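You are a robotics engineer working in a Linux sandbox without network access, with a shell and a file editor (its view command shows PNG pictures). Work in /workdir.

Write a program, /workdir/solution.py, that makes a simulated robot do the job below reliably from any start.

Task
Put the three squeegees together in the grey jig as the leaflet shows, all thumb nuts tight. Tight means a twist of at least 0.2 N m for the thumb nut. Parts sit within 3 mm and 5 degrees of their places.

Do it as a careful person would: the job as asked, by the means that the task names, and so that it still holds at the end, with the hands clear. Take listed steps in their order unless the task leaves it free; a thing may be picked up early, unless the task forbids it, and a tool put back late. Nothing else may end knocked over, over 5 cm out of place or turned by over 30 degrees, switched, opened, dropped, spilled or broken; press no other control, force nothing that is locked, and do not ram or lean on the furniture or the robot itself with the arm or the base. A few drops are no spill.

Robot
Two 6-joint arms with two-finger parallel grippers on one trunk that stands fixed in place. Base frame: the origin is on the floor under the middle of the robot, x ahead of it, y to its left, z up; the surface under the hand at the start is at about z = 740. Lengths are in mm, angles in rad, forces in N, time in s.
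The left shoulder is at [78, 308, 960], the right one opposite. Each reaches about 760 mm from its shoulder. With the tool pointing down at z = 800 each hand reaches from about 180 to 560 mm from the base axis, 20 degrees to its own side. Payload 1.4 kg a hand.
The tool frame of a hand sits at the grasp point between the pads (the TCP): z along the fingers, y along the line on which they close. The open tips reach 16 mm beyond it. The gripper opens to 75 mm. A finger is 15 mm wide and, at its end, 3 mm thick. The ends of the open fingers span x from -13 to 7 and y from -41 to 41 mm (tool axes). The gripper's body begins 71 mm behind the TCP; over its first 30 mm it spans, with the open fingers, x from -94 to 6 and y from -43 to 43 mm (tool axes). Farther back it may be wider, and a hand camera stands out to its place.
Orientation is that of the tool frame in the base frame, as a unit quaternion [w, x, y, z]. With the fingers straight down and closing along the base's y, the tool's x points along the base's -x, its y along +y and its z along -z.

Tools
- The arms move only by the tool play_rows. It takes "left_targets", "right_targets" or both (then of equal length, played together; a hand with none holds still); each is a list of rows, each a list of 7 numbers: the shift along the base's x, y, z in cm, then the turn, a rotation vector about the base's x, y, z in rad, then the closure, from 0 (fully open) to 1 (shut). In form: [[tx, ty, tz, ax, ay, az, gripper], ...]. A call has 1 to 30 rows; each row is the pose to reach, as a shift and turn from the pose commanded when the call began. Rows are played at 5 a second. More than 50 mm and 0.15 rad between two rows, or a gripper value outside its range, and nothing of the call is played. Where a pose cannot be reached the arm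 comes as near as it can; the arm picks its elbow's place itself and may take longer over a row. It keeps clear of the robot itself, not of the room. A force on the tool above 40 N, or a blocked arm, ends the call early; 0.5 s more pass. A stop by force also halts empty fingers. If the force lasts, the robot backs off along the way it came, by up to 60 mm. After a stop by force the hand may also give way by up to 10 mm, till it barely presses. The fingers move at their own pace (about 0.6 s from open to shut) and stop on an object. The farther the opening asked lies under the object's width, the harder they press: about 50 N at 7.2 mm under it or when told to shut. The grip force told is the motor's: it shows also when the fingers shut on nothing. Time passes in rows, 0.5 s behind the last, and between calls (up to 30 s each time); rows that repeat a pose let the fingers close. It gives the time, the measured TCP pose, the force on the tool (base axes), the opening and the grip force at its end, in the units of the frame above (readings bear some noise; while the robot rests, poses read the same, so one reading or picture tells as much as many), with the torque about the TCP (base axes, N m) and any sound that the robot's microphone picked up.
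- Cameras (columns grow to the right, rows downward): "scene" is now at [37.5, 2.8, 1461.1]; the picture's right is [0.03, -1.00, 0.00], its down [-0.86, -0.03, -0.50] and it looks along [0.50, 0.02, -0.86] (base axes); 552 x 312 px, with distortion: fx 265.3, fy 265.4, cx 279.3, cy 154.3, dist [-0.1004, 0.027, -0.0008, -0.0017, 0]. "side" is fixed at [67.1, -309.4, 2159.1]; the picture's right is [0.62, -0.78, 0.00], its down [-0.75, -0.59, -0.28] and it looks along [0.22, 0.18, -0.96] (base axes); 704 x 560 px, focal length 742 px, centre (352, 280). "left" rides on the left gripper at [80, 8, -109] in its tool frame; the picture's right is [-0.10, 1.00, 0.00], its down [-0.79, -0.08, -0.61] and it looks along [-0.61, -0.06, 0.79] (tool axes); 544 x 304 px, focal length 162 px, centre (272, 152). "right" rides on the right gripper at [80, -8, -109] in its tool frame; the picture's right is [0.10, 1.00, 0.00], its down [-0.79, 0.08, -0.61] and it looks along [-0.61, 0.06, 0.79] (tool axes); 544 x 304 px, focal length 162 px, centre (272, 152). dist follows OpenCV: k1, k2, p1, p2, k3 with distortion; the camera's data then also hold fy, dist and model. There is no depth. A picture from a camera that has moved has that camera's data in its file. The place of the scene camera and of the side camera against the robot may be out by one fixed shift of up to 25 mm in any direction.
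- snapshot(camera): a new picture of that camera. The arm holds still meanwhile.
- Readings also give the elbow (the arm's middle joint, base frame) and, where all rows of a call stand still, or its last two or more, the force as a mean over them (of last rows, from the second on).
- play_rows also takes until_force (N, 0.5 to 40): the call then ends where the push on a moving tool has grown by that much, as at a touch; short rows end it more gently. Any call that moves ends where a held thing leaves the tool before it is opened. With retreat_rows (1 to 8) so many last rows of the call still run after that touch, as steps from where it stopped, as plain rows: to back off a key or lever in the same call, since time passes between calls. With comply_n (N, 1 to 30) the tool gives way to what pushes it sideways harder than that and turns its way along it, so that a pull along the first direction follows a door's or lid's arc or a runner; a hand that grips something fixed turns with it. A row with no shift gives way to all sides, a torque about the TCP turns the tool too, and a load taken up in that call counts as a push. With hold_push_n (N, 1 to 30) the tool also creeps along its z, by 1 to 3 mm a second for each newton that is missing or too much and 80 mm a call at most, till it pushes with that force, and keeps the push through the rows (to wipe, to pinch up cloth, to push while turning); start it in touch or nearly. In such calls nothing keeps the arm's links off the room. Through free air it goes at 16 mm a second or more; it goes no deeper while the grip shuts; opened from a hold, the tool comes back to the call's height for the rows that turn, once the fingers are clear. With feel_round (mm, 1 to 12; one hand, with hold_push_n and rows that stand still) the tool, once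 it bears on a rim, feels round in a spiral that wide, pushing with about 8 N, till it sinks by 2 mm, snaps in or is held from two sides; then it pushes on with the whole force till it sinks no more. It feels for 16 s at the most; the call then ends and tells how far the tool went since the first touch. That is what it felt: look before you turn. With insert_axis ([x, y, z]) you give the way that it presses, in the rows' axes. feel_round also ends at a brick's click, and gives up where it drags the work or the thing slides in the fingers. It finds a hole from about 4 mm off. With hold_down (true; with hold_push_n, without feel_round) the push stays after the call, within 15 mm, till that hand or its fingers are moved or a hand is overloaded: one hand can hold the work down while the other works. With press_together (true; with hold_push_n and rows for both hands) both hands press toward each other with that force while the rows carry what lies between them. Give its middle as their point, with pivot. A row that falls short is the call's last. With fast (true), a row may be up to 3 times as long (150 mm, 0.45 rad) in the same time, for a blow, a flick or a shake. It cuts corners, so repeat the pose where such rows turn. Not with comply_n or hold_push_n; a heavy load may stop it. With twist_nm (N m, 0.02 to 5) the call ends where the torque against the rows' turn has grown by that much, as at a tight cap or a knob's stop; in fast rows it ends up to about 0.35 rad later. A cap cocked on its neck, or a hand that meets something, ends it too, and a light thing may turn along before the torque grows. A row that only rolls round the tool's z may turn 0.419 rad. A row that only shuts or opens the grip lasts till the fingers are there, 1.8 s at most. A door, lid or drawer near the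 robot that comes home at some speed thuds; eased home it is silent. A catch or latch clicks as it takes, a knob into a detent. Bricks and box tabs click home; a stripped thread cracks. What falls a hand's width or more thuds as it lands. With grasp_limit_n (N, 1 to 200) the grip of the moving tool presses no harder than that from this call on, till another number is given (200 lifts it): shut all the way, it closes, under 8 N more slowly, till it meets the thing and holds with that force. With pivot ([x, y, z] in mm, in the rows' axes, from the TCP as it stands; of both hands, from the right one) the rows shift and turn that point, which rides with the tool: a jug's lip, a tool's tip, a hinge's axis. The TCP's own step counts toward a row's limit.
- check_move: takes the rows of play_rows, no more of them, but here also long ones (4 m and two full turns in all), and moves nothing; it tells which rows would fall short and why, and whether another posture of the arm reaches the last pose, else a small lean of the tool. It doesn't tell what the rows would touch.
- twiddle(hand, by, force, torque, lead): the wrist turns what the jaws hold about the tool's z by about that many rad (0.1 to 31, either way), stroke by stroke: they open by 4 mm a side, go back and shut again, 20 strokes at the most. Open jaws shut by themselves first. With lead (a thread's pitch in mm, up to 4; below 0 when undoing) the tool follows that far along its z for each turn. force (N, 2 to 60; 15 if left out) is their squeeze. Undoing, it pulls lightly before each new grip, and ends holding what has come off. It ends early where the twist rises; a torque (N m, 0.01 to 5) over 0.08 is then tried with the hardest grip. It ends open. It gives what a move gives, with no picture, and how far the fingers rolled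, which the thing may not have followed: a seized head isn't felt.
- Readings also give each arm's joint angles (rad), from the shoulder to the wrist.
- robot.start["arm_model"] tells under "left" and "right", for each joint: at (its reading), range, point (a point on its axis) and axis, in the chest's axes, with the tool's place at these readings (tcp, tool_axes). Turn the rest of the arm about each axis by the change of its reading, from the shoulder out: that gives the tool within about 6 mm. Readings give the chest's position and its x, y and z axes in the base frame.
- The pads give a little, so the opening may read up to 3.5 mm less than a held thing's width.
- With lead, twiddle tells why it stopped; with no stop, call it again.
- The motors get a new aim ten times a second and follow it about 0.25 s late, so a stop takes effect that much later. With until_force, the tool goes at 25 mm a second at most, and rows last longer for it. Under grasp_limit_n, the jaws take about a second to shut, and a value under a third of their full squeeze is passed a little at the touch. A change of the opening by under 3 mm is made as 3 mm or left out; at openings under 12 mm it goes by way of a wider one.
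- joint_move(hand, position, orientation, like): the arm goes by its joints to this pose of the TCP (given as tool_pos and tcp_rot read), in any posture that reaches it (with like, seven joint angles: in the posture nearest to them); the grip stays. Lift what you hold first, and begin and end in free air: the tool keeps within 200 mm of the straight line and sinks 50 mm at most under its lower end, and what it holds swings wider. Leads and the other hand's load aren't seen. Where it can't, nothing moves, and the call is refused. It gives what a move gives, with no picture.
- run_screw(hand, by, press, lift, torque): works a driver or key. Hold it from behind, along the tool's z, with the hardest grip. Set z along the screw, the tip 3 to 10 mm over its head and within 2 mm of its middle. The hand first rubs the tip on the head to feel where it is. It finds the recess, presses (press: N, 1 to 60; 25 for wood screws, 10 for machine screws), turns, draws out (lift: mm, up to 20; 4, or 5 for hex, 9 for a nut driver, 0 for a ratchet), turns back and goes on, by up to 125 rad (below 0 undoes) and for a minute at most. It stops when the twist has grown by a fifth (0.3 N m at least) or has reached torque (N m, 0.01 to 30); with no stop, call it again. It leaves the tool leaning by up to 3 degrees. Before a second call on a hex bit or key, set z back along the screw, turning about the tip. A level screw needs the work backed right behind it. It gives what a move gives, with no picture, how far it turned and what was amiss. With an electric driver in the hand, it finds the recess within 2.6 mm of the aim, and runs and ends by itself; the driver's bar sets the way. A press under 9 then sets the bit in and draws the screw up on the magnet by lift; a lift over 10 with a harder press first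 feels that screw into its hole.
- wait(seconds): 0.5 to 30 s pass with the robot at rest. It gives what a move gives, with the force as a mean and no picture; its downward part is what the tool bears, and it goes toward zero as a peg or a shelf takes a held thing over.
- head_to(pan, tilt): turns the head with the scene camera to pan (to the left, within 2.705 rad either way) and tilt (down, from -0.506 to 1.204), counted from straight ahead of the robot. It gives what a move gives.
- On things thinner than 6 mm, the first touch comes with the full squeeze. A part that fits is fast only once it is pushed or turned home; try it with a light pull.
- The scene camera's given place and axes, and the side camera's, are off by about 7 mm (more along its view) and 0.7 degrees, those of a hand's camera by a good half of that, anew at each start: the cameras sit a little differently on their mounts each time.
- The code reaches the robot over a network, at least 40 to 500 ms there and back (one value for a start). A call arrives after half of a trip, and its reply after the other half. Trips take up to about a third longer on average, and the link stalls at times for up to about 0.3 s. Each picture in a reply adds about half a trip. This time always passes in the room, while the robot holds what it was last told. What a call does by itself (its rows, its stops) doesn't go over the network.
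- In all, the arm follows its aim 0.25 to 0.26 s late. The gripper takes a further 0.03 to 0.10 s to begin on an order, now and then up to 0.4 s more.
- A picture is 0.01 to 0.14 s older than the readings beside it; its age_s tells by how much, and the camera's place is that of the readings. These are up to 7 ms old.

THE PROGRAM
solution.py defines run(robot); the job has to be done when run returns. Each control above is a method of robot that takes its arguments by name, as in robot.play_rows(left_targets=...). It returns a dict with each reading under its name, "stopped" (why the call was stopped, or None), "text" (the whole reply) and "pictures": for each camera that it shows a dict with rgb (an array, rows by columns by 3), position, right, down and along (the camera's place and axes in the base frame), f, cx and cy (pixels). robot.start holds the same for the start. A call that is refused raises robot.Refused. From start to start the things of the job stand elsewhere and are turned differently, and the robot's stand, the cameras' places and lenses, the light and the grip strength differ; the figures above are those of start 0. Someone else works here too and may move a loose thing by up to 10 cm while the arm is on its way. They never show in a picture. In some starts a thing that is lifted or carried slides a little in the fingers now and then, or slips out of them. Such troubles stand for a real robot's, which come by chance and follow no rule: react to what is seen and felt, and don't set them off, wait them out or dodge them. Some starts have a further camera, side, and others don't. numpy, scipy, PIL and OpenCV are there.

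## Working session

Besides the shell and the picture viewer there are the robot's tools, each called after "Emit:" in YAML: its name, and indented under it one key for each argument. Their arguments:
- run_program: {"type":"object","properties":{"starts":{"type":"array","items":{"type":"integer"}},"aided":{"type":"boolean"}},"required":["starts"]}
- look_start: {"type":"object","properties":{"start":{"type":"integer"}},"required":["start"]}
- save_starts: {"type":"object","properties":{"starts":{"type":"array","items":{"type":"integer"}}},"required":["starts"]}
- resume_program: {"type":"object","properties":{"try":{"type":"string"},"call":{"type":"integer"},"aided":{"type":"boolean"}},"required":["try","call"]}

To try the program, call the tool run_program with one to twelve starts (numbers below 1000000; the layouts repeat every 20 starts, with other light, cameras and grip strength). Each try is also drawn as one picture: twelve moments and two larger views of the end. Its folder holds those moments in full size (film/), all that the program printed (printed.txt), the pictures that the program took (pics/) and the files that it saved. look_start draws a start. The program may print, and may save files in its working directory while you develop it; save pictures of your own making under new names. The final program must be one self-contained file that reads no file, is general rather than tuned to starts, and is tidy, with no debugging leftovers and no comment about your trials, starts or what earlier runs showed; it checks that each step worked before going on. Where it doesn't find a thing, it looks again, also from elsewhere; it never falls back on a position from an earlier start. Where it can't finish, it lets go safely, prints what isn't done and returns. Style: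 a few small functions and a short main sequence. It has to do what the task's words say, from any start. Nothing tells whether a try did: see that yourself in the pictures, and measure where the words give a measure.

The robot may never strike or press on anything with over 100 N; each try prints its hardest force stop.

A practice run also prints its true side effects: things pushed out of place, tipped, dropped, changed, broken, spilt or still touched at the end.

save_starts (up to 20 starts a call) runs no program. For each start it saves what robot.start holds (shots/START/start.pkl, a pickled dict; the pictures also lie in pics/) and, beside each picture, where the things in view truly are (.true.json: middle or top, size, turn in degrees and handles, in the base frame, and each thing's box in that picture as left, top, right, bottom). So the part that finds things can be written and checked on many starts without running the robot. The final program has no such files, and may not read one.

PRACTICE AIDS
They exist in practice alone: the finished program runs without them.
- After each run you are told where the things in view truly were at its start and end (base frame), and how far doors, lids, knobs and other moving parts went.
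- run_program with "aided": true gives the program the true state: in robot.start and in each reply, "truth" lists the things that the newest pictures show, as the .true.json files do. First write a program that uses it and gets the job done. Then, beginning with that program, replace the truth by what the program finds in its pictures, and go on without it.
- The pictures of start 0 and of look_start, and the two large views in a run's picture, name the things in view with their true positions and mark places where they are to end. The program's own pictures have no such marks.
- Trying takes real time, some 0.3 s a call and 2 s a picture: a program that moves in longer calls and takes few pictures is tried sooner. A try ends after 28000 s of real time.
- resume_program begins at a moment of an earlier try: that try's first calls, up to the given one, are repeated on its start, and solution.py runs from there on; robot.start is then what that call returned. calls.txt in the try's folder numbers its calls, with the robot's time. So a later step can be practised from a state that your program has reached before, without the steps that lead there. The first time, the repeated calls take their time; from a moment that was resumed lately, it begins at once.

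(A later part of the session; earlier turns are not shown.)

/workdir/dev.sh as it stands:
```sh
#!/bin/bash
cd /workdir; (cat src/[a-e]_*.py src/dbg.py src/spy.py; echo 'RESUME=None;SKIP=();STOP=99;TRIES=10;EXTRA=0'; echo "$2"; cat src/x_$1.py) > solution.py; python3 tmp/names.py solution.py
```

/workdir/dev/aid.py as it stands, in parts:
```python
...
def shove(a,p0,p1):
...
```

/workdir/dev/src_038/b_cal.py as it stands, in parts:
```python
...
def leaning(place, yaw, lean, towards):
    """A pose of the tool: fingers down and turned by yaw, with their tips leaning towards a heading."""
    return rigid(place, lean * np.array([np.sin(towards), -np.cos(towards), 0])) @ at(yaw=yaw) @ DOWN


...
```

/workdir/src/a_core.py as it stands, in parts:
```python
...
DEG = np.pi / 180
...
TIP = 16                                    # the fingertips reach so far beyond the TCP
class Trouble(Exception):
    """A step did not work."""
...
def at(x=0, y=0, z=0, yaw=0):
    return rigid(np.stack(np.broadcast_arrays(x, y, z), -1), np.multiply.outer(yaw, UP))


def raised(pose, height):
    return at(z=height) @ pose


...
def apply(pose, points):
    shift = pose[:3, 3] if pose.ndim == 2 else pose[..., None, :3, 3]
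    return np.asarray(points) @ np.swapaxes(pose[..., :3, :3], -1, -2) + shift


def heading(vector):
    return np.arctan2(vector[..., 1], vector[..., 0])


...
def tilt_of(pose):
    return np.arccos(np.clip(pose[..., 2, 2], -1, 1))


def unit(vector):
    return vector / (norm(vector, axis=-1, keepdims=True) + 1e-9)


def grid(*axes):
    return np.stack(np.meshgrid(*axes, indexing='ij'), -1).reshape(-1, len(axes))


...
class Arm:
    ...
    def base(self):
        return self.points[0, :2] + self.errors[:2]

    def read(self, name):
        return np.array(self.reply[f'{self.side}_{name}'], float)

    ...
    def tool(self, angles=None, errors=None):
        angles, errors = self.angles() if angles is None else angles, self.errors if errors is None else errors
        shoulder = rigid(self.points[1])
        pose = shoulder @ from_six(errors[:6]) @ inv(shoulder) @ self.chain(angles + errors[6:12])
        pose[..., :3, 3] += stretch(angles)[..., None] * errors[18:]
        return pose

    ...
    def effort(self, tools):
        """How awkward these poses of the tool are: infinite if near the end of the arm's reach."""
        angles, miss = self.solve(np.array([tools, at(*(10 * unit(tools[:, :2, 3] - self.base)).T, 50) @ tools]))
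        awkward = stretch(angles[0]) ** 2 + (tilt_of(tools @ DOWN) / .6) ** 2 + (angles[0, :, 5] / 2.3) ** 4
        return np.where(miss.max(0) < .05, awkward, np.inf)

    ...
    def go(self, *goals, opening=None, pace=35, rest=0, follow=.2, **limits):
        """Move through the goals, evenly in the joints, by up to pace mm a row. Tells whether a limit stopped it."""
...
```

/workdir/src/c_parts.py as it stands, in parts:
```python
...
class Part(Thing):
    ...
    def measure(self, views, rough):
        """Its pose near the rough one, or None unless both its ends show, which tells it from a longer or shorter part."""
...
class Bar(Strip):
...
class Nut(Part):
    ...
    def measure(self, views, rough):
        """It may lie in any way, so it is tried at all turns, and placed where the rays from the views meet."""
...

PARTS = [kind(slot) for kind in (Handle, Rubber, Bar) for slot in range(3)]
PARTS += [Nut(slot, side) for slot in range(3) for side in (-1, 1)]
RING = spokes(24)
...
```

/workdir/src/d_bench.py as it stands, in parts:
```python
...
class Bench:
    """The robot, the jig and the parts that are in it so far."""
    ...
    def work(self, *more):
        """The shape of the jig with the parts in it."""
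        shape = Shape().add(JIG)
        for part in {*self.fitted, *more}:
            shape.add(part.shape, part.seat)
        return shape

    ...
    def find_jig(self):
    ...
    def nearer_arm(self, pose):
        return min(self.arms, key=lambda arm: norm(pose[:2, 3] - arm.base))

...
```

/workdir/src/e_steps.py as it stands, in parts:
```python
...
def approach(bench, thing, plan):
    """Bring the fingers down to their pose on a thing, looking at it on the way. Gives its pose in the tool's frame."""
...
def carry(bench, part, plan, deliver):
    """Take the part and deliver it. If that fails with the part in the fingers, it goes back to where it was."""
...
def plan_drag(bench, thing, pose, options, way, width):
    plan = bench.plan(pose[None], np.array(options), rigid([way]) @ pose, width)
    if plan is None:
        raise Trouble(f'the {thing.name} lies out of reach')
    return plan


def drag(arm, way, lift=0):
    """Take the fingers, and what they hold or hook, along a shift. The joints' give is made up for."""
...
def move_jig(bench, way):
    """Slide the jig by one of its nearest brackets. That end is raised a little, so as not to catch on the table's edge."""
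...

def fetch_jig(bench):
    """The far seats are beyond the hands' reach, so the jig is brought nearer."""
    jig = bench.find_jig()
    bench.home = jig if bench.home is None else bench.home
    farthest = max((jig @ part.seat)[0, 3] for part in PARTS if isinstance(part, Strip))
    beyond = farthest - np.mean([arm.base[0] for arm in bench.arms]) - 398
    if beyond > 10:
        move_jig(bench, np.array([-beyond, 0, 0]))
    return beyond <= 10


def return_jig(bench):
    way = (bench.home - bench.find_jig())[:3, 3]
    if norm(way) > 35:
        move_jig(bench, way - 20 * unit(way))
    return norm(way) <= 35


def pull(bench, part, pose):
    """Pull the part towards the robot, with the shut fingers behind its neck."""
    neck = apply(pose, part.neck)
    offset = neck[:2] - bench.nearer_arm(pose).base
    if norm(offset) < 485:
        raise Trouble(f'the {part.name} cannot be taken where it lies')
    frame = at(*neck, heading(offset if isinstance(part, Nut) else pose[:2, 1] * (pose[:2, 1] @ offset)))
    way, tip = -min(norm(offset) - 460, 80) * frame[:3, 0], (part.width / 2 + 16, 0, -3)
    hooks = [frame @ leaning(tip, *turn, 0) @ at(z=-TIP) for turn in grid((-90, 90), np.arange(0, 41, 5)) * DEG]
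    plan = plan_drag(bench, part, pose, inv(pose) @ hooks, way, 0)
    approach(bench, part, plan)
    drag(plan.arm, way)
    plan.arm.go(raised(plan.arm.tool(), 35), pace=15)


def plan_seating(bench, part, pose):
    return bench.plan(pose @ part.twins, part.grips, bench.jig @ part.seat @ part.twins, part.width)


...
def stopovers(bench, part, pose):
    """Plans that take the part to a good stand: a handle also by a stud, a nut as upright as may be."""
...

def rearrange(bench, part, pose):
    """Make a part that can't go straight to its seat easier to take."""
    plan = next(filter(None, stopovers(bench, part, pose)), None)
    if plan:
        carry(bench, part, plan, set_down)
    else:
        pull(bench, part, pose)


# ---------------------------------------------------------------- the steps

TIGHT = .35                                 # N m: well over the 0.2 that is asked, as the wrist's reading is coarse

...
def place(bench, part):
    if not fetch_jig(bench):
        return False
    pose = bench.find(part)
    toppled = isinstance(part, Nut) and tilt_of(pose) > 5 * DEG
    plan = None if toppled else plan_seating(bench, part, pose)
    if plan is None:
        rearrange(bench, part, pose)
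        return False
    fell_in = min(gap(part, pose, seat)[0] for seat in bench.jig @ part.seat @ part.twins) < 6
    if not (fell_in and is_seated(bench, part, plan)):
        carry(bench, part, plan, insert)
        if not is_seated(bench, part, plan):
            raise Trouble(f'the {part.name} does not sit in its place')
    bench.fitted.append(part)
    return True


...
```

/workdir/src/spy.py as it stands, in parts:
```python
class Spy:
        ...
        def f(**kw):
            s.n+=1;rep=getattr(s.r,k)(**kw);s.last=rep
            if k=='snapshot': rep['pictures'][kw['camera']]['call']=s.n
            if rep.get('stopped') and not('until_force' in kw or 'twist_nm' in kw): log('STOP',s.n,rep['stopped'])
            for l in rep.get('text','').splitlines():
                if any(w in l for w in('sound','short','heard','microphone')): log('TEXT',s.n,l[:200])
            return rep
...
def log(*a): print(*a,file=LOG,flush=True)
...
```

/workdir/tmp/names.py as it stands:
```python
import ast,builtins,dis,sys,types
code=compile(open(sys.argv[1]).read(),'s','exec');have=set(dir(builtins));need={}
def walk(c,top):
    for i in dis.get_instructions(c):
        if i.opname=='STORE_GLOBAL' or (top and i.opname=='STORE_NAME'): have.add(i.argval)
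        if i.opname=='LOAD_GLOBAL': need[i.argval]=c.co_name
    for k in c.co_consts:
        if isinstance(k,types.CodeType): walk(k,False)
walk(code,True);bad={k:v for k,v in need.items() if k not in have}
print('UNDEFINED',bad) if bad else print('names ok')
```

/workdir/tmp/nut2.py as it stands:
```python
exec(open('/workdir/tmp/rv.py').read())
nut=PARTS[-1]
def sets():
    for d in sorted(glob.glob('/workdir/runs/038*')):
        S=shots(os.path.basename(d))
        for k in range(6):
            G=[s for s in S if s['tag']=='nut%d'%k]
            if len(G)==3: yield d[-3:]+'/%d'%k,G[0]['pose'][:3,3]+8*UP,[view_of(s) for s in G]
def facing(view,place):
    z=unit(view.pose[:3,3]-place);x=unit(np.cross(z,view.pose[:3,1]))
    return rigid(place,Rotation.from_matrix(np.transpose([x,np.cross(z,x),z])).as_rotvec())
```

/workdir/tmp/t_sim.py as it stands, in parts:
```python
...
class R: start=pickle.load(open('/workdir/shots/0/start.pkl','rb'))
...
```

```bash
cd /workdir && python3 - <<'E'
p='/workdir/src/e_steps.py';s=open(p).read()
def between(a,b): return s[s.index(a):s.index(b)]
s=s.replace(between('def pull(','def plan_seating('),'''def shove(bench, part, pose):
    """Pull a far part nearer, or push one that is too near away, with the shut fingers behind its neck."""
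    neck = apply(pose, part.neck)
    offset = neck[:2] - bench.nearer_arm(pose).base
    beyond = offset - unit(offset) * np.clip(norm(offset), 270, 460)
    if norm(beyond) < 25:
        raise Trouble(f'the {part.name} cannot be taken where it lies')
    frame = at(*neck, heading(beyond if isinstance(part, Nut) else pose[:2, 1] * (pose[:2, 1] @ beyond)))
    way, tip = -min(norm(beyond), 80) * frame[:3, 0], (part.width / 2 + 16, 0, -3)
    hooks = [frame @ leaning(tip, *turn, 0) @ at(z=-TIP) for turn in grid((-90, 90), np.arange(0, 41, 5)) * DEG]
    plan = plan_drag(bench, part, pose, inv(pose) @ hooks, way, 0)
    approach(bench, part, plan)
    drag(plan.arm, way)
    plan.arm.go(raised(plan.arm.tool(), 35), pace=15)


''').replace("        pull(bench, part, pose)","        shove(bench, part, pose)")
open(p,'w').write(s)
p='/workdir/src/c_parts.py';s=open(p).read()
s=s.replace('''PARTS = [kind(slot) for kind in (Handle, Rubber, Bar) for slot in range(3)]
''','''# In the leaflet's order. Within a step, a part comes after those that lie where it may have to be shoved.
PARTS = [kind(slot) for kind in (Handle, Rubber) for slot in range(3)] + [Bar(slot) for slot in (2, 1, 0)]
''')
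open(p,'w').write(s)
E
python3 tmp/t_sim.py 2 9 12
cat > tmp/t_marg.py <<'E'
exec(open('/workdir/tmp/t_sim.py').read().split('for k in map')[0])
b=Bench(R())
for jy,yaw in ((-50,-90),(0,-90),(50,-90),(100,-90),(110,92)):
    out=[];b.fitted=[]
    for p in PARTS:
        ok=[]
        for jx in range(330,440,4):
            b.jig=at(jx,jy,740,yaw*DEG);a=b.arms[isinstance(p,Strip)]
            if np.isfinite(b.effort(a,(b.jig@p.seat@p.twins)[:,None]@p.grips)).any(): ok.append(jx)
        if not ok or ok[0]>330 or ok[-1]<420: out.append('%s %s'%(p.name,ok and (ok[0],ok[-1])))
        b.fitted.append(p)
    print(jy,yaw,out)
E
python3 tmp/t_marg.py
cat > tmp/t_n3.py <<'E'
exec(open('/workdir/tmp/nut2.py').read())
t0=time.time();LAST=[]
def shot(tag,v,th,f,r): LAST.append(f.met.sum())
for name,place,V in sets():
    pose=nut.measure(V[::2],at(*(place+[5,-6,-8])))
    print(name,'None' if pose is None else 't%d h%d z%.0f'%(round(tilt_of(pose)/DEG),round(heading(pose[:3,2])/DEG),apply(pose,[0,0,8])[2]),*LAST[-2:],end=' | ')
print(time.time()-t0)
E
python3 tmp/t_n3.py
```

```text
2 381 lh:1.5l lr:1.7r sb:pull64/l15>0.0r 1s
9 381 0s
12 381 lh:pull80/l25>0.5l lr:pull80/l20>1.7r lb:1.8r 1s
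-50 -90 ['long handle (330, 406)', 'short rubber (350, 438)', 'short bar (342, 438)', "long squeegee's right nut (330, 402)"]
0 -90 ['short rubber (350, 438)', 'short bar (342, 438)']
50 -90 ['short rubber (350, 438)', 'short bar (342, 438)']
100 -90 ['short rubber (350, 438)', 'long rubber (330, 414)', 'long bar (330, 402)', 'short bar (342, 438)']
110 92 ['long handle (346, 438)', 'short rubber (330, 362)', 'short bar (330, 370)']
202/0 t0 h0 z759 274 292 | 202/1 t0 h0 z760 295 277 | 202/2 t0 h0 z760 281 267 | 202/3 t0 h0 z758 271 256 | 202/4 t0 h0 z761 263 241 | 204/0 t0 h0 z759 292 287 | 204/1 t0 h0 z762 268 269 | 204/2 t10 h90 z756 291 242 | 204/3 t90 h-80 z757 208 154 | 204/4 t90 h90 z758 148 186 | 204/5 t0 h0 z760 271 259 | 208/0 t0 h0 z759 282 273 | 208/1 t0 h0 z760 277 262 | 208/2 t0 h0 z760 267 260 | 208/3 t60 h90 z755 290 156 | 208/4 t0 h0 z760 266 249 | 208/5 t10 h-90 z752 274 307 | 209/0 t0 h0 z759 284 293 | 209/1 t0 h0 z759 275 279 | 209/2 t50 h180 z754 269 254 | 209/3 t20 h110 z755 312 269 | 209/4 t90 h180 z756 148 132 | 209/5 t50 h180 z753 219 250 | 211/0 t0 h0 z760 277 277 | 211/1 t0 h0 z752 307 288 | 211/2 t0 h0 z762 273 257 | 211/3 t0 h0 z764 254 245 | 211/4 t90 h-90 z756 191 167 | 211/5 t0 h0 z759 269 247 | 218/0 t0 h0 z760 278 276 | 218/1 t0 h0 z760 256 268 | 218/2 t0 h0 z762 275 269 | 218/3 t90 h90 z759 161 161 | 218/4 t0 h0 z762 279 254 | 218/5 t60 h170 z753 252 267 | 76.79625606536865
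```

```bash
cd /workdir && python3 - <<'E'
p='/workdir/src/e_steps.py';s=open(p).read()
def between(a,b): return s[s.index(a):s.index(b)]
s=s.replace(between('def fetch_jig(','def return_jig('),'''def overreach(bench, part):
    """How far the part's seat lies beyond the middle of the stretch in which the hands can work."""
    return (bench.jig @ part.seat)[0, 3] - np.mean([arm.base[0] for arm in bench.arms]) - 305


def fetch_jig(bench, tolerance=7):
    """The far seats are beyond the hands' reach, so the jig is brought nearer."""
    jig = bench.find_jig()
    bench.home = jig if bench.home is None else bench.home
    beyond = overreach(bench, Bar(1))
    log('  beyond', round(beyond, 1)) #D
    if abs(beyond) > tolerance:
        move_jig(bench, np.array([-beyond, 0, 0]))
    return abs(beyond) <= tolerance


''')
s=s.replace(between('def rearrange(','# ---------------------------------------------------------------- the steps'),'''def rearrange(bench, part, pose):
    """Make it easier to take a part to its seat."""
    seats = bench.jig @ part.seat @ part.twins
    if plan := next(filter(None, stopovers(bench, part, pose)), None):
        carry(bench, part, plan, set_down)
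    elif bench.effort(bench.nearer_arm(pose), seats[:, None] @ part.grips).min() == np.inf:
        move_jig(bench, np.array([-15 * np.sign(overreach(bench, part)), 0, 0]))
    else:
        shove(bench, part, pose)


''').replace("if not fetch_jig(bench):","if not fetch_jig(bench, 35):")
open(p,'w').write(s)
E
./dev.sh dev; for d in runs/036*; do grep -A400 -m1 '== place' $d/log.txt | grep -m1 '^jig' | cut -c1-40; done; sed -n '/^def move_jig/,/^def overreach/p' src/e_steps.py
```

```text
names ok
jig (396.2 -36.9 740.0 y-87.3 t0.0 -0.0)
jig (378.3 56.4 740.0 y-90.9 t0.0 -0.0) 
jig (380.9 122.1 740.0 y-90.8 t0.1 0.1) 
jig (377.1 81.6 740.0 y-91.8 t-0.0 -0.0)
jig (374.6 84.3 740.0 y-94.4 t0.1 0.0) 0
jig (389.4 121.9 740.0 y87.4 t-0.1 -0.0)
jig (375.5 -4.8 740.0 y-87.6 t-0.1 -0.0)
jig (381.6 22.1 740.0 y-89.0 t0.1 0.0) 0
jig (389.9 -44.1 740.0 y-88.0 t-0.1 0.0)
jig (370.0 -19.1 740.0 y-91.2 t0.1 -0.0)
jig (398.3 43.1 740.0 y-94.8 t0.1 -0.0) 
jig (378.4 72.8 740.0 y-93.3 t-0.0 0.1) 
def move_jig(bench, way):
    """Slide the jig by one of its nearest brackets. That end is raised a little, so as not to catch on the table's edge."""
    ahead = np.sign(bench.jig[0, 1])
    slot, options = 0 if ahead > 0 else 2, []
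    for side in (-1, 1):
        outside, yaws = (10.3, [(1 - side) * np.pi / 2]) if bench.fitted else (4.5, [0, np.pi])
        options += list(grips((side * (LENGTHS[slot] / 2 + outside), SLOT_Y[slot] - 22.5 * ahead, PLATE + 1), 0, yaws, [0]))
    jig = Thing('jig', bench.work())
    plan = plan_drag(bench, jig, bench.jig, options, way, 28)
    approach(bench, jig, plan)
    grasp(plan.arm, jig.name, plan.width)
    drag(plan.arm, way, 6)
    let_go(plan.arm, 50)


def overreach(bench, part):
```

Emit:
run_program:
  starts: [305,310,311,302,309,315,303,312,318,317,307,313]

```text
start 305: the program ran to its end; ended at 2687 s after 1427 calls; force stops 0; side effects: none; picture: runs/039_start305/film.png
truly, at the start (base frame, mm): squeegee jig middle [456.0, 110.0, 752.0], turned 92.0 degrees; long squeegee handle middle [638.0, 404.0, 766.0], turned -89.0 degrees; orange squeegee rubber middle [630.0, -183.0, 760.0], turned -90.0 degrees; long clamp bar middle [427.0, -184.0, 759.0], turned -90.0 degrees; medium squeegee handle middle [551.0, 402.0, 766.0], turned -89.0 degrees; green squeegee rubber middle [562.0, -183.0, 760.0], turned -90.0 degrees; medium clamp bar middle [377.0, -184.0, 759.0], turned -90.0 degrees; short squeegee handle middle [414.0, 418.0, 766.0], turned 89.0 degrees; blue squeegee rubber middle [494.0, -184.0, 760.0], turned -90.0 degrees; short clamp bar middle [327.0, -184.0, 759.0], turned -90.0 degrees; thumb nut middle [486.0, 308.0, 757.0], turned 151.0 degrees; thumb nut middle [567.0, 520.0, 757.0], turned -57.0 degrees; thumb nut middle [349.0, 358.0, 757.0], turned 26.0 degrees; thumb nut middle [342.0, 512.0, 757.0], turned -114.0 degrees; thumb nut middle [328.0, 458.0, 757.0], turned 17.0 degrees;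 thumb nut middle [444.0, 539.0, 753.0], turned 179.0 degrees
truly, at the end (base frame, mm): squeegee jig middle [431.0, 102.0, 752.0], turned 78.0 degrees; long squeegee handle middle [332.0, 122.0, 773.0], turned 78.0 degrees; orange squeegee rubber middle [355.0, 117.0, 768.0], turned 78.0 degrees; long clamp bar middle [347.0, 119.0, 774.0], turned -102.0 degrees; medium squeegee handle middle [425.0, 104.0, 773.0], turned 78.0 degrees; green squeegee rubber middle [448.0, 99.0, 768.0], turned 78.0 degrees; medium clamp bar middle [440.0, 100.0, 774.0], turned -102.0 degrees; short squeegee handle middle [518.0, 84.0, 773.0], turned 78.0 degrees; blue squeegee rubber middle [541.0, 80.0, 768.0], turned 79.0 degrees; short clamp bar middle [533.0, 81.0, 774.0], turned -101.0 degrees; thumb nut middle [450.0, 150.0, 785.0], turned 92.0 degrees; thumb nut middle [333.0, 51.0, 785.0], turned 153.0 degrees; thumb nut middle [430.0, 52.0, 785.0], turned -51.0 degrees; thumb nut middle [527.0, 52.0, 785.0], turned -175.0 degrees; thumb nut middle [539.0, 111.0, 785.0], turned -62.0 degrees; thumb nut middle [362.0, 188.0, 785.0], turned 117.0 degrees
real 3302 cpu 125

start 310: the program ran to its end; ended at 2735 s after 1597 calls; force stops 0; side effects: none; picture: runs/039_start310/film.png
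truly, at the start (base frame, mm): squeegee jig middle [500.0, 50.0, 752.0], turned -90.0 degrees; long squeegee handle middle [634.0, 415.0, 766.0], turned -87.0 degrees; orange squeegee rubber middle [655.0, -234.0, 760.0], turned -90.0 degrees; long clamp bar middle [452.0, -232.0, 759.0], turned -90.0 degrees; medium squeegee handle middle [547.0, 410.0, 766.0], turned -87.0 degrees; green squeegee rubber middle [587.0, -233.0, 760.0], turned -90.0 degrees; medium clamp bar middle [402.0, -232.0, 759.0], turned -90.0 degrees; short squeegee handle middle [460.0, 405.0, 766.0], turned -87.0 degrees; blue squeegee rubber middle [519.0, -233.0, 760.0], turned -90.0 degrees; short clamp bar middle [352.0, -232.0, 759.0], turned -90.0 degrees; thumb nut middle [484.0, 225.0, 748.0], turned -67.0 degrees; thumb nut middle [458.0, 294.0, 757.0], turned -64.0 degrees; thumb nut middle [386.0, 340.0, 757.0], turned 44.0 degrees; thumb nut middle [322.0, 289.0, 752.0], turned 133.0 degrees; thumb nut middle [585.0, 305.0, 757.0], turned -86.0 degrees; thumb nut middle [331.0, 452.0, 757.0], turned -123.0 degrees
truly, at the end (base frame, mm): squeegee jig middle [471.0, 53.0, 752.0], turned -91.0 degrees; long squeegee handle middle [570.0, 51.0, 773.0], turned -91.0 degrees; orange squeegee rubber middle [547.0, 51.0, 768.0], turned -91.0 degrees; long clamp bar middle [556.0, 51.0, 774.0], turned -91.0 degrees; medium squeegee handle middle [476.0, 53.0, 773.0], turned -91.0 degrees; green squeegee rubber middle [452.0, 54.0, 768.0], turned -91.0 degrees; medium clamp bar middle [461.0, 53.0, 774.0], turned -91.0 degrees; short squeegee handle middle [381.0, 54.0, 773.0], turned -91.0 degrees; blue squeegee rubber middle [357.0, 55.0, 768.0], turned -91.0 degrees; short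 clamp bar middle [366.0, 54.0, 774.0], turned -92.0 degrees; thumb nut middle [366.0, 85.0, 785.0], turned -172.0 degrees; thumb nut middle [557.0, 121.0, 785.0], turned -113.0 degrees; thumb nut middle [365.0, 25.0, 785.0], turned -33.0 degrees; thumb nut middle [554.0, -19.0, 785.0], turned 159.0 degrees; thumb nut middle [460.0, 3.0, 785.0], turned -170.0 degrees; thumb nut middle [462.0, 103.0, 785.0], turned -129.0 degrees
real 3271 cpu 161

start 311: the program ran to its end; ended at 2372 s after 1192 calls; force stops 0; side effects: none; picture: runs/039_start311/film.png
truly, at the start (base frame, mm): squeegee jig middle [500.0, 100.0, 752.0], turned -90.0 degrees; long squeegee handle middle [671.0, 477.0, 766.0], turned 100.0 degrees; orange squeegee rubber middle [639.0, -196.0, 760.0], turned -90.0 degrees; long clamp bar middle [436.0, -195.0, 759.0], turned -90.0 degrees; medium squeegee handle middle [539.0, 405.0, 766.0], turned -92.0 degrees; green squeegee rubber middle [571.0, -196.0, 760.0], turned -90.0 degrees; medium clamp bar middle [386.0, -194.0, 759.0], turned -90.0 degrees; short squeegee handle middle [367.0, 392.0, 766.0], turned -106.0 degrees; blue squeegee rubber middle [503.0, -195.0, 760.0], turned -90.0 degrees; short clamp bar middle [336.0, -194.0, 759.0], turned -90.0 degrees; thumb nut middle [448.0, 260.0, 748.0], turned 17.0 degrees; thumb nut middle [371.0, 520.0, 757.0], turned 94.0 degrees; thumb nut middle [512.0, 267.0, 753.0], turned 177.0 degrees; thumb nut middle [438.0, 518.0, 757.0], turned -96.0 degrees; thumb nut middle [331.0, 289.0, 757.0], turned 62.0 degrees; thumb nut middle [607.0, 319.0, 757.0], turned -91.0 degrees
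truly, at the end (base frame, mm): squeegee jig middle [385.0, 93.0, 751.0], turned -93.0 degrees; long squeegee handle middle [485.0, 87.0, 773.0], turned -93.0 degrees; orange squeegee rubber middle [461.0, 87.0, 768.0], turned -93.0 degrees; long clamp bar middle [470.0, 87.0, 774.0], turned -93.0 degrees; medium squeegee handle middle [390.0, 92.0, 772.0], turned -94.0 degrees; green squeegee rubber middle [365.0, 93.0, 767.0], turned -94.0 degrees; medium clamp bar middle [375.0, 94.0, 773.0], turned -93.0 degrees; short squeegee handle middle [295.0, 98.0, 771.0], turned -94.0 degrees; blue squeegee rubber middle [272.0, 99.0, 766.0], turned -94.0 degrees; short clamp bar middle [281.0, 99.0, 772.0], turned -94.0 degrees; thumb nut middle [282.0, 129.0, 783.0], turned 13.0 degrees; thumb nut middle [366.0, 528.0, 757.0], turned 95.0 degrees; thumb nut middle [512.0, 267.0, 753.0], turned 177.0 degrees; thumb nut middle [438.0, 518.0, 757.0], turned -96.0 degrees; thumb nut middle [278.0, 69.0, 783.0], turned 91.0 degrees; thumb nut middle [607.0, 319.0, 757.0], turned -91.0 degrees
NOT DONE the medium squeegee's left nut does not show in the fingers
real 2297 cpu 128

start 302: the program ran to its end; ended at 2351 s after 1267 calls; force stops 0; side effects: none; picture: runs/039_start302/film.png
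truly, at the start (base frame, mm): squeegee jig middle [400.0, 100.0, 752.0], turned -90.0 degrees; long squeegee handle middle [579.0, 451.0, 766.0], turned 95.0 degrees; orange squeegee rubber middle [533.0, -181.0, 760.0], turned -90.0 degrees; long clamp bar middle [330.0, -183.0, 759.0], turned -90.0 degrees; medium squeegee handle middle [463.0, 424.0, 766.0], turned -98.0 degrees; green squeegee rubber middle [465.0, -182.0, 760.0], turned -90.0 degrees; medium clamp bar middle [280.0, -183.0, 759.0], turned -90.0 degrees; short squeegee handle middle [372.0, 432.0, 766.0], turned 97.0 degrees; blue squeegee rubber middle [397.0, -182.0, 760.0], turned -90.0 degrees; short clamp bar middle [230.0, -184.0, 759.0], turned -90.0 degrees; thumb nut middle [473.0, 288.0, 757.0], turned -94.0 degrees; thumb nut middle [232.0, 328.0, 757.0], turned 39.0 degrees; thumb nut middle [375.0, 348.0, 757.0], turned 149.0 degrees; thumb nut middle [363.0, 516.0, 757.0], turned -178.0 degrees; thumb nut middle [203.0, 273.0, 753.0], turned -84.0 degrees; thumb nut middle [301.0, 288.0, 757.0], turned -85.0 degrees
truly, at the end (base frame, mm): squeegee jig middle [375.0, 98.0, 752.0], turned -91.0 degrees; long squeegee handle middle [475.0, 96.0, 773.0], turned -92.0 degrees; orange squeegee rubber middle [451.0, 97.0, 768.0], turned -92.0 degrees; long clamp bar middle [460.0, 96.0, 774.0], turned -92.0 degrees; medium squeegee handle middle [380.0, 98.0, 773.0], turned -92.0 degrees; green squeegee rubber middle [356.0, 98.0, 768.0], turned -92.0 degrees; medium clamp bar middle [365.0, 97.0, 774.0], turned -92.0 degrees; short squeegee handle middle [285.0, 100.0, 773.0], turned -92.0 degrees; blue squeegee rubber middle [261.0, 100.0, 768.0], turned -92.0 degrees; short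 clamp bar middle [270.0, 101.0, 774.0], turned -92.0 degrees; thumb nut middle [462.0, 166.0, 785.0], turned -118.0 degrees; thumb nut middle [271.0, 131.0, 785.0], turned 46.0 degrees; thumb nut middle [363.0, 48.0, 785.0], turned 42.0 degrees; thumb nut middle [269.0, 71.0, 785.0], turned 66.0 degrees; thumb nut middle [458.0, 27.0, 785.0], turned 109.0 degrees; thumb nut middle [366.0, 148.0, 785.0], turned -131.0 degrees
real 3019 cpu 113

start 309: the program ran to its end; ended at 1185 s after 766 calls; force stops 1, the hardest at 40 N; side effects: none; picture: runs/039_start309/film.png
truly, at the start (base frame, mm): squeegee jig middle [400.0, 0.0, 752.0], turned -90.0 degrees; long squeegee handle middle [548.0, 328.0, 766.0], turned -87.0 degrees; orange squeegee rubber middle [544.0, -301.0, 760.0], turned -90.0 degrees; long clamp bar middle [341.0, -301.0, 759.0], turned -90.0 degrees; medium squeegee handle middle [448.0, 299.0, 766.0], turned -87.0 degrees; green squeegee rubber middle [476.0, -301.0, 760.0], turned -90.0 degrees; medium clamp bar middle [291.0, -301.0, 759.0], turned -90.0 degrees; short squeegee handle middle [361.0, 294.0, 766.0], turned -87.0 degrees; blue squeegee rubber middle [408.0, -301.0, 760.0], turned -90.0 degrees; short clamp bar middle [241.0, -301.0, 759.0], turned -90.0 degrees; thumb nut middle [308.0, 209.0, 757.0], turned -73.0 degrees; thumb nut middle [209.0, 402.0, 751.0], turned -26.0 degrees; thumb nut middle [407.0, 432.0, 750.0], turned 36.0 degrees; thumb nut middle [389.0, 209.0, 757.0], turned -154.0 degrees; thumb nut middle [209.0, 330.0, 753.0], turned -86.0 degrees; thumb nut middle [221.0, 216.0, 752.0], turned -24.0 degrees
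truly, at the end (base frame, mm): squeegee jig middle [378.0, -3.0, 752.0], turned -91.0 degrees; long squeegee handle middle [478.0, -6.0, 773.0], turned -91.0 degrees; orange squeegee rubber middle [454.0, -6.0, 768.0], turned -91.0 degrees; long clamp bar middle [463.0, -5.0, 774.0], turned 89.0 degrees; medium squeegee handle middle [383.0, -3.0, 773.0], turned -91.0 degrees; green squeegee rubber middle [359.0, -2.0, 768.0], turned -91.0 degrees; medium clamp bar middle [369.0, -3.0, 774.0], turned 89.0 degrees; short squeegee handle middle [289.0, -1.0, 773.0], turned -91.0 degrees; blue squeegee rubber middle [264.0, -1.0, 768.0], turned -91.0 degrees; short clamp bar middle [274.0, 0.0, 774.0], turned 89.0 degrees; thumb nut middle [308.0, 209.0, 757.0], turned -73.0 degrees; thumb nut middle [204.0, 408.0, 748.0], turned -108.0 degrees; thumb nut middle [407.0, 432.0, 750.0], turned 36.0 degrees; thumb nut middle [389.0, 209.0, 757.0], turned -153.0 degrees; thumb nut middle [215.0, 327.0, 752.0], turned -67.0 degrees; thumb nut middle [221.0, 216.0, 752.0], turned -23.0 degrees
NOT DONE the fingers do not get down to the short squeegee's left nut
real 1051 cpu 156

start 315: the program ran to its end; ended at 2675 s after 1639 calls; force stops 0; side effects: none; picture: runs/039_start315/film.png
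truly, at the start (base frame, mm): squeegee jig middle [500.0, 0.0, 752.0], turned -90.0 degrees; long squeegee handle middle [636.0, 373.0, 766.0], turned -103.0 degrees; orange squeegee rubber middle [629.0, -309.0, 760.0], turned -91.0 degrees; long clamp bar middle [426.0, -307.0, 759.0], turned -91.0 degrees; medium squeegee handle middle [534.0, 291.0, 766.0], turned -94.0 degrees; green squeegee rubber middle [561.0, -308.0, 760.0], turned -91.0 degrees; medium clamp bar middle [376.0, -306.0, 759.0], turned -91.0 degrees; short squeegee handle middle [447.0, 297.0, 766.0], turned -94.0 degrees; blue squeegee rubber middle [493.0, -307.0, 760.0], turned -91.0 degrees; short clamp bar middle [326.0, -306.0, 759.0], turned -91.0 degrees; thumb nut middle [446.0, 377.0, 757.0], turned -164.0 degrees; thumb nut middle [346.0, 416.0, 757.0], turned -84.0 degrees; thumb nut middle [312.0, 214.0, 757.0], turned 20.0 degrees; thumb nut middle [645.0, 180.0, 757.0], turned 141.0 degrees; thumb nut middle [379.0, 168.0, 752.0], turned -33.0 degrees; thumb nut middle [595.0, 148.0, 753.0], turned -5.0 degrees
truly, at the end (base frame, mm): squeegee jig middle [378.0, 6.0, 751.0], turned -87.0 degrees; long squeegee handle middle [478.0, 12.0, 773.0], turned -87.0 degrees; orange squeegee rubber middle [453.0, 10.0, 768.0], turned -87.0 degrees; long clamp bar middle [463.0, 11.0, 774.0], turned 93.0 degrees; medium squeegee handle middle [382.0, 6.0, 772.0], turned -87.0 degrees; green squeegee rubber middle [358.0, 5.0, 767.0], turned -87.0 degrees; medium clamp bar middle [367.0, 5.0, 773.0], turned 93.0 degrees; short squeegee handle middle [288.0, 2.0, 771.0], turned -88.0 degrees; blue squeegee rubber middle [265.0, 0.0, 766.0], turned -88.0 degrees; short clamp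 bar middle [273.0, 0.0, 772.0], turned 92.0 degrees; thumb nut middle [446.0, 377.0, 757.0], turned -164.0 degrees; thumb nut middle [274.0, -29.0, 783.0], turned 170.0 degrees; thumb nut middle [272.0, 31.0, 783.0], turned -30.0 degrees; thumb nut middle [365.0, 56.0, 790.0], turned 114.0 degrees; thumb nut middle [356.0, 234.0, 757.0], turned -124.0 degrees; thumb nut middle [594.0, 149.0, 753.0], turned -4.0 degrees
NOT DONE stopped in row 3 (left hand): the held thing left the tool; the commanded pose is now the measured one
real 3027 cpu 141

start 303: the program ran to its end; ended at 2884 s after 1594 calls; force stops 0; side effects: none; picture: runs/039_start303/film.png
truly, at the start (base frame, mm): squeegee jig middle [500.0, 100.0, 752.0], turned -90.0 degrees; long squeegee handle middle [662.0, 469.0, 766.0], turned -90.0 degrees; orange squeegee rubber middle [633.0, -184.0, 760.0], turned -91.0 degrees; long clamp bar middle [431.0, -179.0, 759.0], turned -91.0 degrees; medium squeegee handle middle [542.0, 388.0, 766.0], turned -91.0 degrees; green squeegee rubber middle [565.0, -183.0, 760.0], turned -91.0 degrees; medium clamp bar middle [381.0, -178.0, 759.0], turned -91.0 degrees; short squeegee handle middle [455.0, 389.0, 766.0], turned -91.0 degrees; blue squeegee rubber middle [497.0, -181.0, 760.0], turned -91.0 degrees; short clamp bar middle [331.0, -177.0, 759.0], turned -91.0 degrees; thumb nut middle [307.0, 465.0, 753.0], turned -91.0 degrees; thumb nut middle [421.0, 287.0, 757.0], turned -28.0 degrees; thumb nut middle [584.0, 520.0, 752.0], turned -178.0 degrees; thumb nut middle [505.0, 511.0, 757.0], turned -25.0 degrees; thumb nut middle [421.0, 511.0, 757.0], turned 80.0 degrees; thumb nut middle [336.0, 332.0, 757.0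], turned -81.0 degrees
truly, at the end (base frame, mm): squeegee jig middle [473.0, 103.0, 752.0], turned -92.0 degrees; long squeegee handle middle [573.0, 101.0, 773.0], turned -92.0 degrees; orange squeegee rubber middle [549.0, 101.0, 768.0], turned -92.0 degrees; long clamp bar middle [558.0, 102.0, 774.0], turned -92.0 degrees; medium squeegee handle middle [478.0, 103.0, 773.0], turned -92.0 degrees; green squeegee rubber middle [454.0, 104.0, 768.0], turned -92.0 degrees; medium clamp bar middle [463.0, 102.0, 774.0], turned -92.0 degrees; short squeegee handle middle [383.0, 105.0, 773.0], turned -92.0 degrees; blue squeegee rubber middle [360.0, 106.0, 768.0], turned -92.0 degrees; short clamp bar middle [368.0, 105.0, 774.0], turned -93.0 degrees; thumb nut middle [556.0, 31.0, 785.0], turned -84.0 degrees; thumb nut middle [464.0, 153.0, 785.0], turned -71.0 degrees; thumb nut middle [461.0, 53.0, 785.0], turned 102.0 degrees; thumb nut middle [367.0, 76.0, 785.0], turned -113.0 degrees; thumb nut middle [369.0, 136.0, 785.0], turned -44.0 degrees; thumb nut middle [560.0, 171.0, 785.0], turned -102.0 degrees
real 3433 cpu 159

start 312: the program ran to its end; ended at 2540 s after 1462 calls; force stops 0; side effects: none; picture: runs/039_start312/film.png
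truly, at the start (base frame, mm): squeegee jig middle [450.0, 100.0, 752.0], turned -90.0 degrees; long squeegee handle middle [578.0, 464.0, 766.0], turned -92.0 degrees; orange squeegee rubber middle [598.0, -226.0, 760.0], turned -91.0 degrees; long clamp bar middle [395.0, -223.0, 759.0], turned -91.0 degrees; medium squeegee handle middle [498.0, 395.0, 766.0], turned -90.0 degrees; green squeegee rubber middle [530.0, -225.0, 760.0], turned -91.0 degrees; medium clamp bar middle [345.0, -222.0, 759.0], turned -91.0 degrees; short squeegee handle middle [411.0, 395.0, 766.0], turned -90.0 degrees; blue squeegee rubber middle [462.0, -224.0, 760.0], turned -91.0 degrees; short clamp bar middle [295.0, -221.0, 759.0], turned -91.0 degrees; thumb nut middle [356.0, 506.0, 757.0], turned 118.0 degrees; thumb nut middle [260.0, 303.0, 753.0], turned 87.0 degrees; thumb nut middle [344.0, 365.0, 757.0], turned 27.0 degrees; thumb nut middle [287.0, 349.0, 757.0], turned -62.0 degrees; thumb nut middle [481.0, 513.0, 757.0], turned -71.0 degrees; thumb nut middle [571.0, 250.0, 753.0], turned 1.0 degrees
truly, at the end (base frame, mm): squeegee jig middle [424.0, 99.0, 752.0], turned -91.0 degrees; long squeegee handle middle [524.0, 97.0, 773.0], turned -91.0 degrees; orange squeegee rubber middle [501.0, 97.0, 768.0], turned -91.0 degrees; long clamp bar middle [510.0, 97.0, 774.0], turned -91.0 degrees; medium squeegee handle middle [429.0, 99.0, 773.0], turned -91.0 degrees; green squeegee rubber middle [406.0, 98.0, 768.0], turned -91.0 degrees; medium clamp bar middle [415.0, 99.0, 774.0], turned -91.0 degrees; short squeegee handle middle [334.0, 100.0, 773.0], turned -91.0 degrees; blue squeegee rubber middle [310.0, 100.0, 768.0], turned -92.0 degrees; short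 clamp bar middle [319.0, 100.0, 774.0], turned -92.0 degrees; thumb nut middle [320.0, 131.0, 785.0], turned 30.0 degrees; thumb nut middle [508.0, 28.0, 785.0], turned -141.0 degrees; thumb nut middle [318.0, 71.0, 785.0], turned -57.0 degrees; thumb nut middle [415.0, 149.0, 785.0], turned -109.0 degrees; thumb nut middle [413.0, 49.0, 785.0], turned -175.0 degrees; thumb nut middle [510.0, 168.0, 785.0], turned -66.0 degrees
real 3161 cpu 166

start 318: the program ran to its end; ended at 2408 s after 1333 calls; force stops 0; side effects: none; picture: runs/039_start318/film.png
truly, at the start (base frame, mm): squeegee jig middle [450.0, -50.0, 752.0], turned -90.0 degrees; long squeegee handle middle [639.0, 297.0, 763.0], turned 93.0 degrees; orange squeegee rubber middle [584.0, -338.0, 760.0], turned -93.0 degrees; long clamp bar middle [382.0, -327.0, 759.0], turned -93.0 degrees; medium squeegee handle middle [498.0, 245.0, 766.0], turned -90.0 degrees; green squeegee rubber middle [516.0, -334.0, 760.0], turned -93.0 degrees; medium clamp bar middle [332.0, -324.0, 759.0], turned -93.0 degrees; short squeegee handle middle [411.0, 245.0, 766.0], turned -90.0 degrees; blue squeegee rubber middle [448.0, -331.0, 760.0], turned -93.0 degrees; short clamp bar middle [282.0, -322.0, 759.0], turned -93.0 degrees; thumb nut middle [477.0, 356.0, 757.0], turned -171.0 degrees; thumb nut middle [430.0, 328.0, 757.0], turned 71.0 degrees; thumb nut middle [266.0, 202.0, 752.0], turned 149.0 degrees; thumb nut middle [376.0, 361.0, 757.0], turned -8.0 degrees; thumb nut middle [297.0, 315.0, 757.0], turned -172.0 degrees; thumb nut middle [314.0, 390.0, 753.0], turned 180.0 degrees
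truly, at the end (base frame, mm): squeegee jig middle [423.0, -51.0, 752.0], turned -90.0 degrees; long squeegee handle middle [523.0, -50.0, 773.0], turned -90.0 degrees; orange squeegee rubber middle [499.0, -50.0, 768.0], turned -90.0 degrees; long clamp bar middle [508.0, -50.0, 774.0], turned 90.0 degrees; medium squeegee handle middle [428.0, -51.0, 773.0], turned -90.0 degrees; green squeegee rubber middle [404.0, -51.0, 768.0], turned -90.0 degrees; medium clamp bar middle [413.0, -52.0, 774.0], turned 90.0 degrees; short squeegee handle middle [333.0, -51.0, 773.0], turned -90.0 degrees; blue squeegee rubber middle [309.0, -51.0, 768.0], turned -90.0 degrees; short clamp bar middle [318.0, -51.0, 774.0], turned 90.0 degrees; thumb nut middle [413.0, -1.0, 785.0], turned 125.0 degrees; thumb nut middle [508.0, 20.0, 785.0], turned 67.0 degrees; thumb nut middle [507.0, -120.0, 785.0], turned 4.0 degrees; thumb nut middle [318.0, -21.0, 785.0], turned -79.0 degrees; thumb nut middle [317.0, -81.0, 785.0], turned 103.0 degrees; thumb nut middle [412.0, -101.0, 785.0], turned 134.0 degrees
real 3096 cpu 147

start 317: the program ran to its end; ended at 2738 s after 1598 calls; force stops 0; side effects: none; picture: runs/039_start317/film.png
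truly, at the start (base frame, mm): squeegee jig middle [500.0, 0.0, 752.0], turned -90.0 degrees; long squeegee handle middle [665.0, 333.0, 766.0], turned 127.0 degrees; orange squeegee rubber middle [651.0, -297.0, 760.0], turned -88.0 degrees; long clamp bar middle [448.0, -303.0, 759.0], turned -88.0 degrees; medium squeegee handle middle [536.0, 290.0, 766.0], turned -89.0 degrees; green squeegee rubber middle [583.0, -299.0, 760.0], turned -88.0 degrees; medium clamp bar middle [398.0, -305.0, 759.0], turned -88.0 degrees; short squeegee handle middle [449.0, 289.0, 766.0], turned -89.0 degrees; blue squeegee rubber middle [515.0, -301.0, 760.0], turned -88.0 degrees; short clamp bar middle [348.0, -307.0, 759.0], turned -88.0 degrees; thumb nut middle [382.0, 302.0, 757.0], turned 94.0 degrees; thumb nut middle [325.0, 260.0, 757.0], turned 50.0 degrees; thumb nut middle [365.0, 425.0, 753.0], turned 4.0 degrees; thumb nut middle [380.0, 212.0, 757.0], turned 171.0 degrees; thumb nut middle [476.0, 170.0, 757.0], turned -73.0 degrees; thumb nut middle [337.0, 163.0, 757.0], turned 86.0 degrees
truly, at the end (base frame, mm): squeegee jig middle [473.0, 5.0, 752.0], turned -87.0 degrees; long squeegee handle middle [573.0, 10.0, 773.0], turned -87.0 degrees; orange squeegee rubber middle [549.0, 9.0, 768.0], turned -87.0 degrees; long clamp bar middle [558.0, 9.0, 774.0], turned 92.0 degrees; medium squeegee handle middle [478.0, 5.0, 773.0], turned -88.0 degrees; green squeegee rubber middle [453.0, 4.0, 768.0], turned -87.0 degrees; medium clamp bar middle [462.0, 5.0, 774.0], turned 93.0 degrees; short squeegee handle middle [383.0, 1.0, 773.0], turned -88.0 degrees; blue squeegee rubber middle [359.0, 0.0, 768.0], turned -88.0 degrees; short clamp bar middle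 [369.0, 0.0, 774.0], turned 92.0 degrees; thumb nut middle [555.0, 79.0, 785.0], turned 15.0 degrees; thumb nut middle [369.0, -29.0, 785.0], turned -75.0 degrees; thumb nut middle [561.0, -61.0, 785.0], turned 172.0 degrees; thumb nut middle [465.0, -45.0, 785.0], turned 73.0 degrees; thumb nut middle [461.0, 55.0, 785.0], turned -97.0 degrees; thumb nut middle [367.0, 31.0, 785.0], turned 30.0 degrees
real 3289 cpu 153

start 307: the program ran to its end; ended at 2902 s after 1499 calls; force stops 1, the hardest at 40 N; side effects: none; picture: runs/039_start307/film.png
truly, at the start (base frame, mm): squeegee jig middle [500.0, 0.0, 752.0], turned -90.0 degrees; long squeegee handle middle [631.0, 351.0, 766.0], turned 88.0 degrees; orange squeegee rubber middle [638.0, -290.0, 760.0], turned -86.0 degrees; long clamp bar middle [435.0, -304.0, 759.0], turned -86.0 degrees; medium squeegee handle middle [603.0, 191.0, 766.0], turned -170.0 degrees; green squeegee rubber middle [570.0, -294.0, 760.0], turned -86.0 degrees; medium clamp bar middle [386.0, -308.0, 759.0], turned -86.0 degrees; short squeegee handle middle [461.0, 295.0, 766.0], turned -90.0 degrees; blue squeegee rubber middle [502.0, -299.0, 760.0], turned -86.0 degrees; short clamp bar middle [336.0, -311.0, 759.0], turned -86.0 degrees; thumb nut middle [561.0, 354.0, 757.0], turned 31.0 degrees; thumb nut middle [465.0, 406.0, 757.0], turned -1.0 degrees; thumb nut middle [332.0, 432.0, 749.0], turned 65.0 degrees; thumb nut middle [487.0, 183.0, 757.0], turned 25.0 degrees; thumb nut middle [437.0, 200.0, 757.0], turned 15.0 degrees; thumb nut middle [373.0, 261.0, 757.0], turned 58.0 degrees
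truly, at the end (base frame, mm): squeegee jig middle [468.0, -5.0, 752.0], turned -93.0 degrees; long squeegee handle middle [567.0, -10.0, 773.0], turned -93.0 degrees; orange squeegee rubber middle [544.0, -9.0, 768.0], turned -93.0 degrees; long clamp bar middle [553.0, -9.0, 774.0], turned 87.0 degrees; medium squeegee handle middle [473.0, -6.0, 773.0], turned -93.0 degrees; green squeegee rubber middle [449.0, -5.0, 768.0], turned -93.0 degrees; medium clamp bar middle [458.0, -6.0, 774.0], turned 87.0 degrees; short squeegee handle middle [378.0, 0.0, 773.0], turned -93.0 degrees; blue squeegee rubber middle [354.0, 1.0, 768.0], turned -94.0 degrees; short clamp bar middle [363.0, 1.0, 774.0], turned 86.0 degrees; thumb nut middle [549.0, -79.0, 785.0], turned -35.0 degrees; thumb nut middle [460.0, 45.0, 785.0], turned -75.0 degrees; thumb nut middle [556.0, 61.0, 785.0], turned -23.0 degrees; thumb nut middle [364.0, 30.0, 785.0], turned -43.0 degrees; thumb nut middle [455.0, -55.0, 785.0], turned -56.0 degrees; thumb nut middle [361.0, -29.0, 785.0], turned -16.0 degrees
real 3440 cpu 133

start 313: the program ran to its end; ended at 1742 s after 1094 calls; force stops 0; side effects: none; picture: runs/039_start313/film.png
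truly, at the start (base frame, mm): squeegee jig middle [500.0, 0.0, 752.0], turned -90.0 degrees; long squeegee handle middle [630.0, 311.0, 766.0], turned -86.0 degrees; orange squeegee rubber middle [637.0, -319.0, 760.0], turned -93.0 degrees; long clamp bar middle [434.0, -308.0, 759.0], turned -93.0 degrees; medium squeegee handle middle [543.0, 305.0, 766.0], turned -86.0 degrees; green squeegee rubber middle [569.0, -315.0, 760.0], turned -93.0 degrees; medium clamp bar middle [384.0, -306.0, 759.0], turned -93.0 degrees; short squeegee handle middle [445.0, 335.0, 766.0], turned 171.0 degrees; blue squeegee rubber middle [501.0, -312.0, 760.0], turned -93.0 degrees; short clamp bar middle [334.0, -303.0, 759.0], turned -93.0 degrees; thumb nut middle [447.0, 444.0, 753.0], turned 4.0 degrees; thumb nut middle [454.0, 263.0, 757.0], turned -2.0 degrees; thumb nut middle [378.0, 401.0, 757.0], turned 109.0 degrees; thumb nut middle [434.0, 206.0, 757.0], turned -89.0 degrees; thumb nut middle [558.0, 187.0, 757.0], turned -62.0 degrees; thumb nut middle [360.0, 183.0, 757.0], turned 103.0 degrees
truly, at the end (base frame, mm): squeegee jig middle [371.0, 1.0, 751.0], turned -89.0 degrees; long squeegee handle middle [471.0, 2.0, 773.0], turned -89.0 degrees; orange squeegee rubber middle [447.0, 1.0, 768.0], turned -89.0 degrees; long clamp bar middle [455.0, 2.0, 774.0], turned -89.0 degrees; medium squeegee handle middle [375.0, 1.0, 772.0], turned -89.0 degrees; green squeegee rubber middle [351.0, 0.0, 767.0], turned -89.0 degrees; medium clamp bar middle [360.0, 0.0, 773.0], turned -89.0 degrees; short squeegee handle middle [280.0, 0.0, 771.0], turned -90.0 degrees; blue squeegee rubber middle [256.0, 1.0, 766.0], turned -90.0 degrees; short clamp bar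 middle [265.0, 1.0, 772.0], turned -90.0 degrees; thumb nut middle [447.0, 444.0, 753.0], turned 4.0 degrees; thumb nut middle [454.0, 263.0, 757.0], turned -2.0 degrees; thumb nut middle [378.0, 406.0, 757.0], turned 110.0 degrees; thumb nut middle [434.0, 206.0, 757.0], turned -89.0 degrees; thumb nut middle [265.0, 30.0, 783.0], turned -173.0 degrees; thumb nut middle [362.0, 188.0, 757.0], turned 109.0 degrees
NOT DONE the short squeegee's right nut does not show in the fingers
real 1711 cpu 120
```

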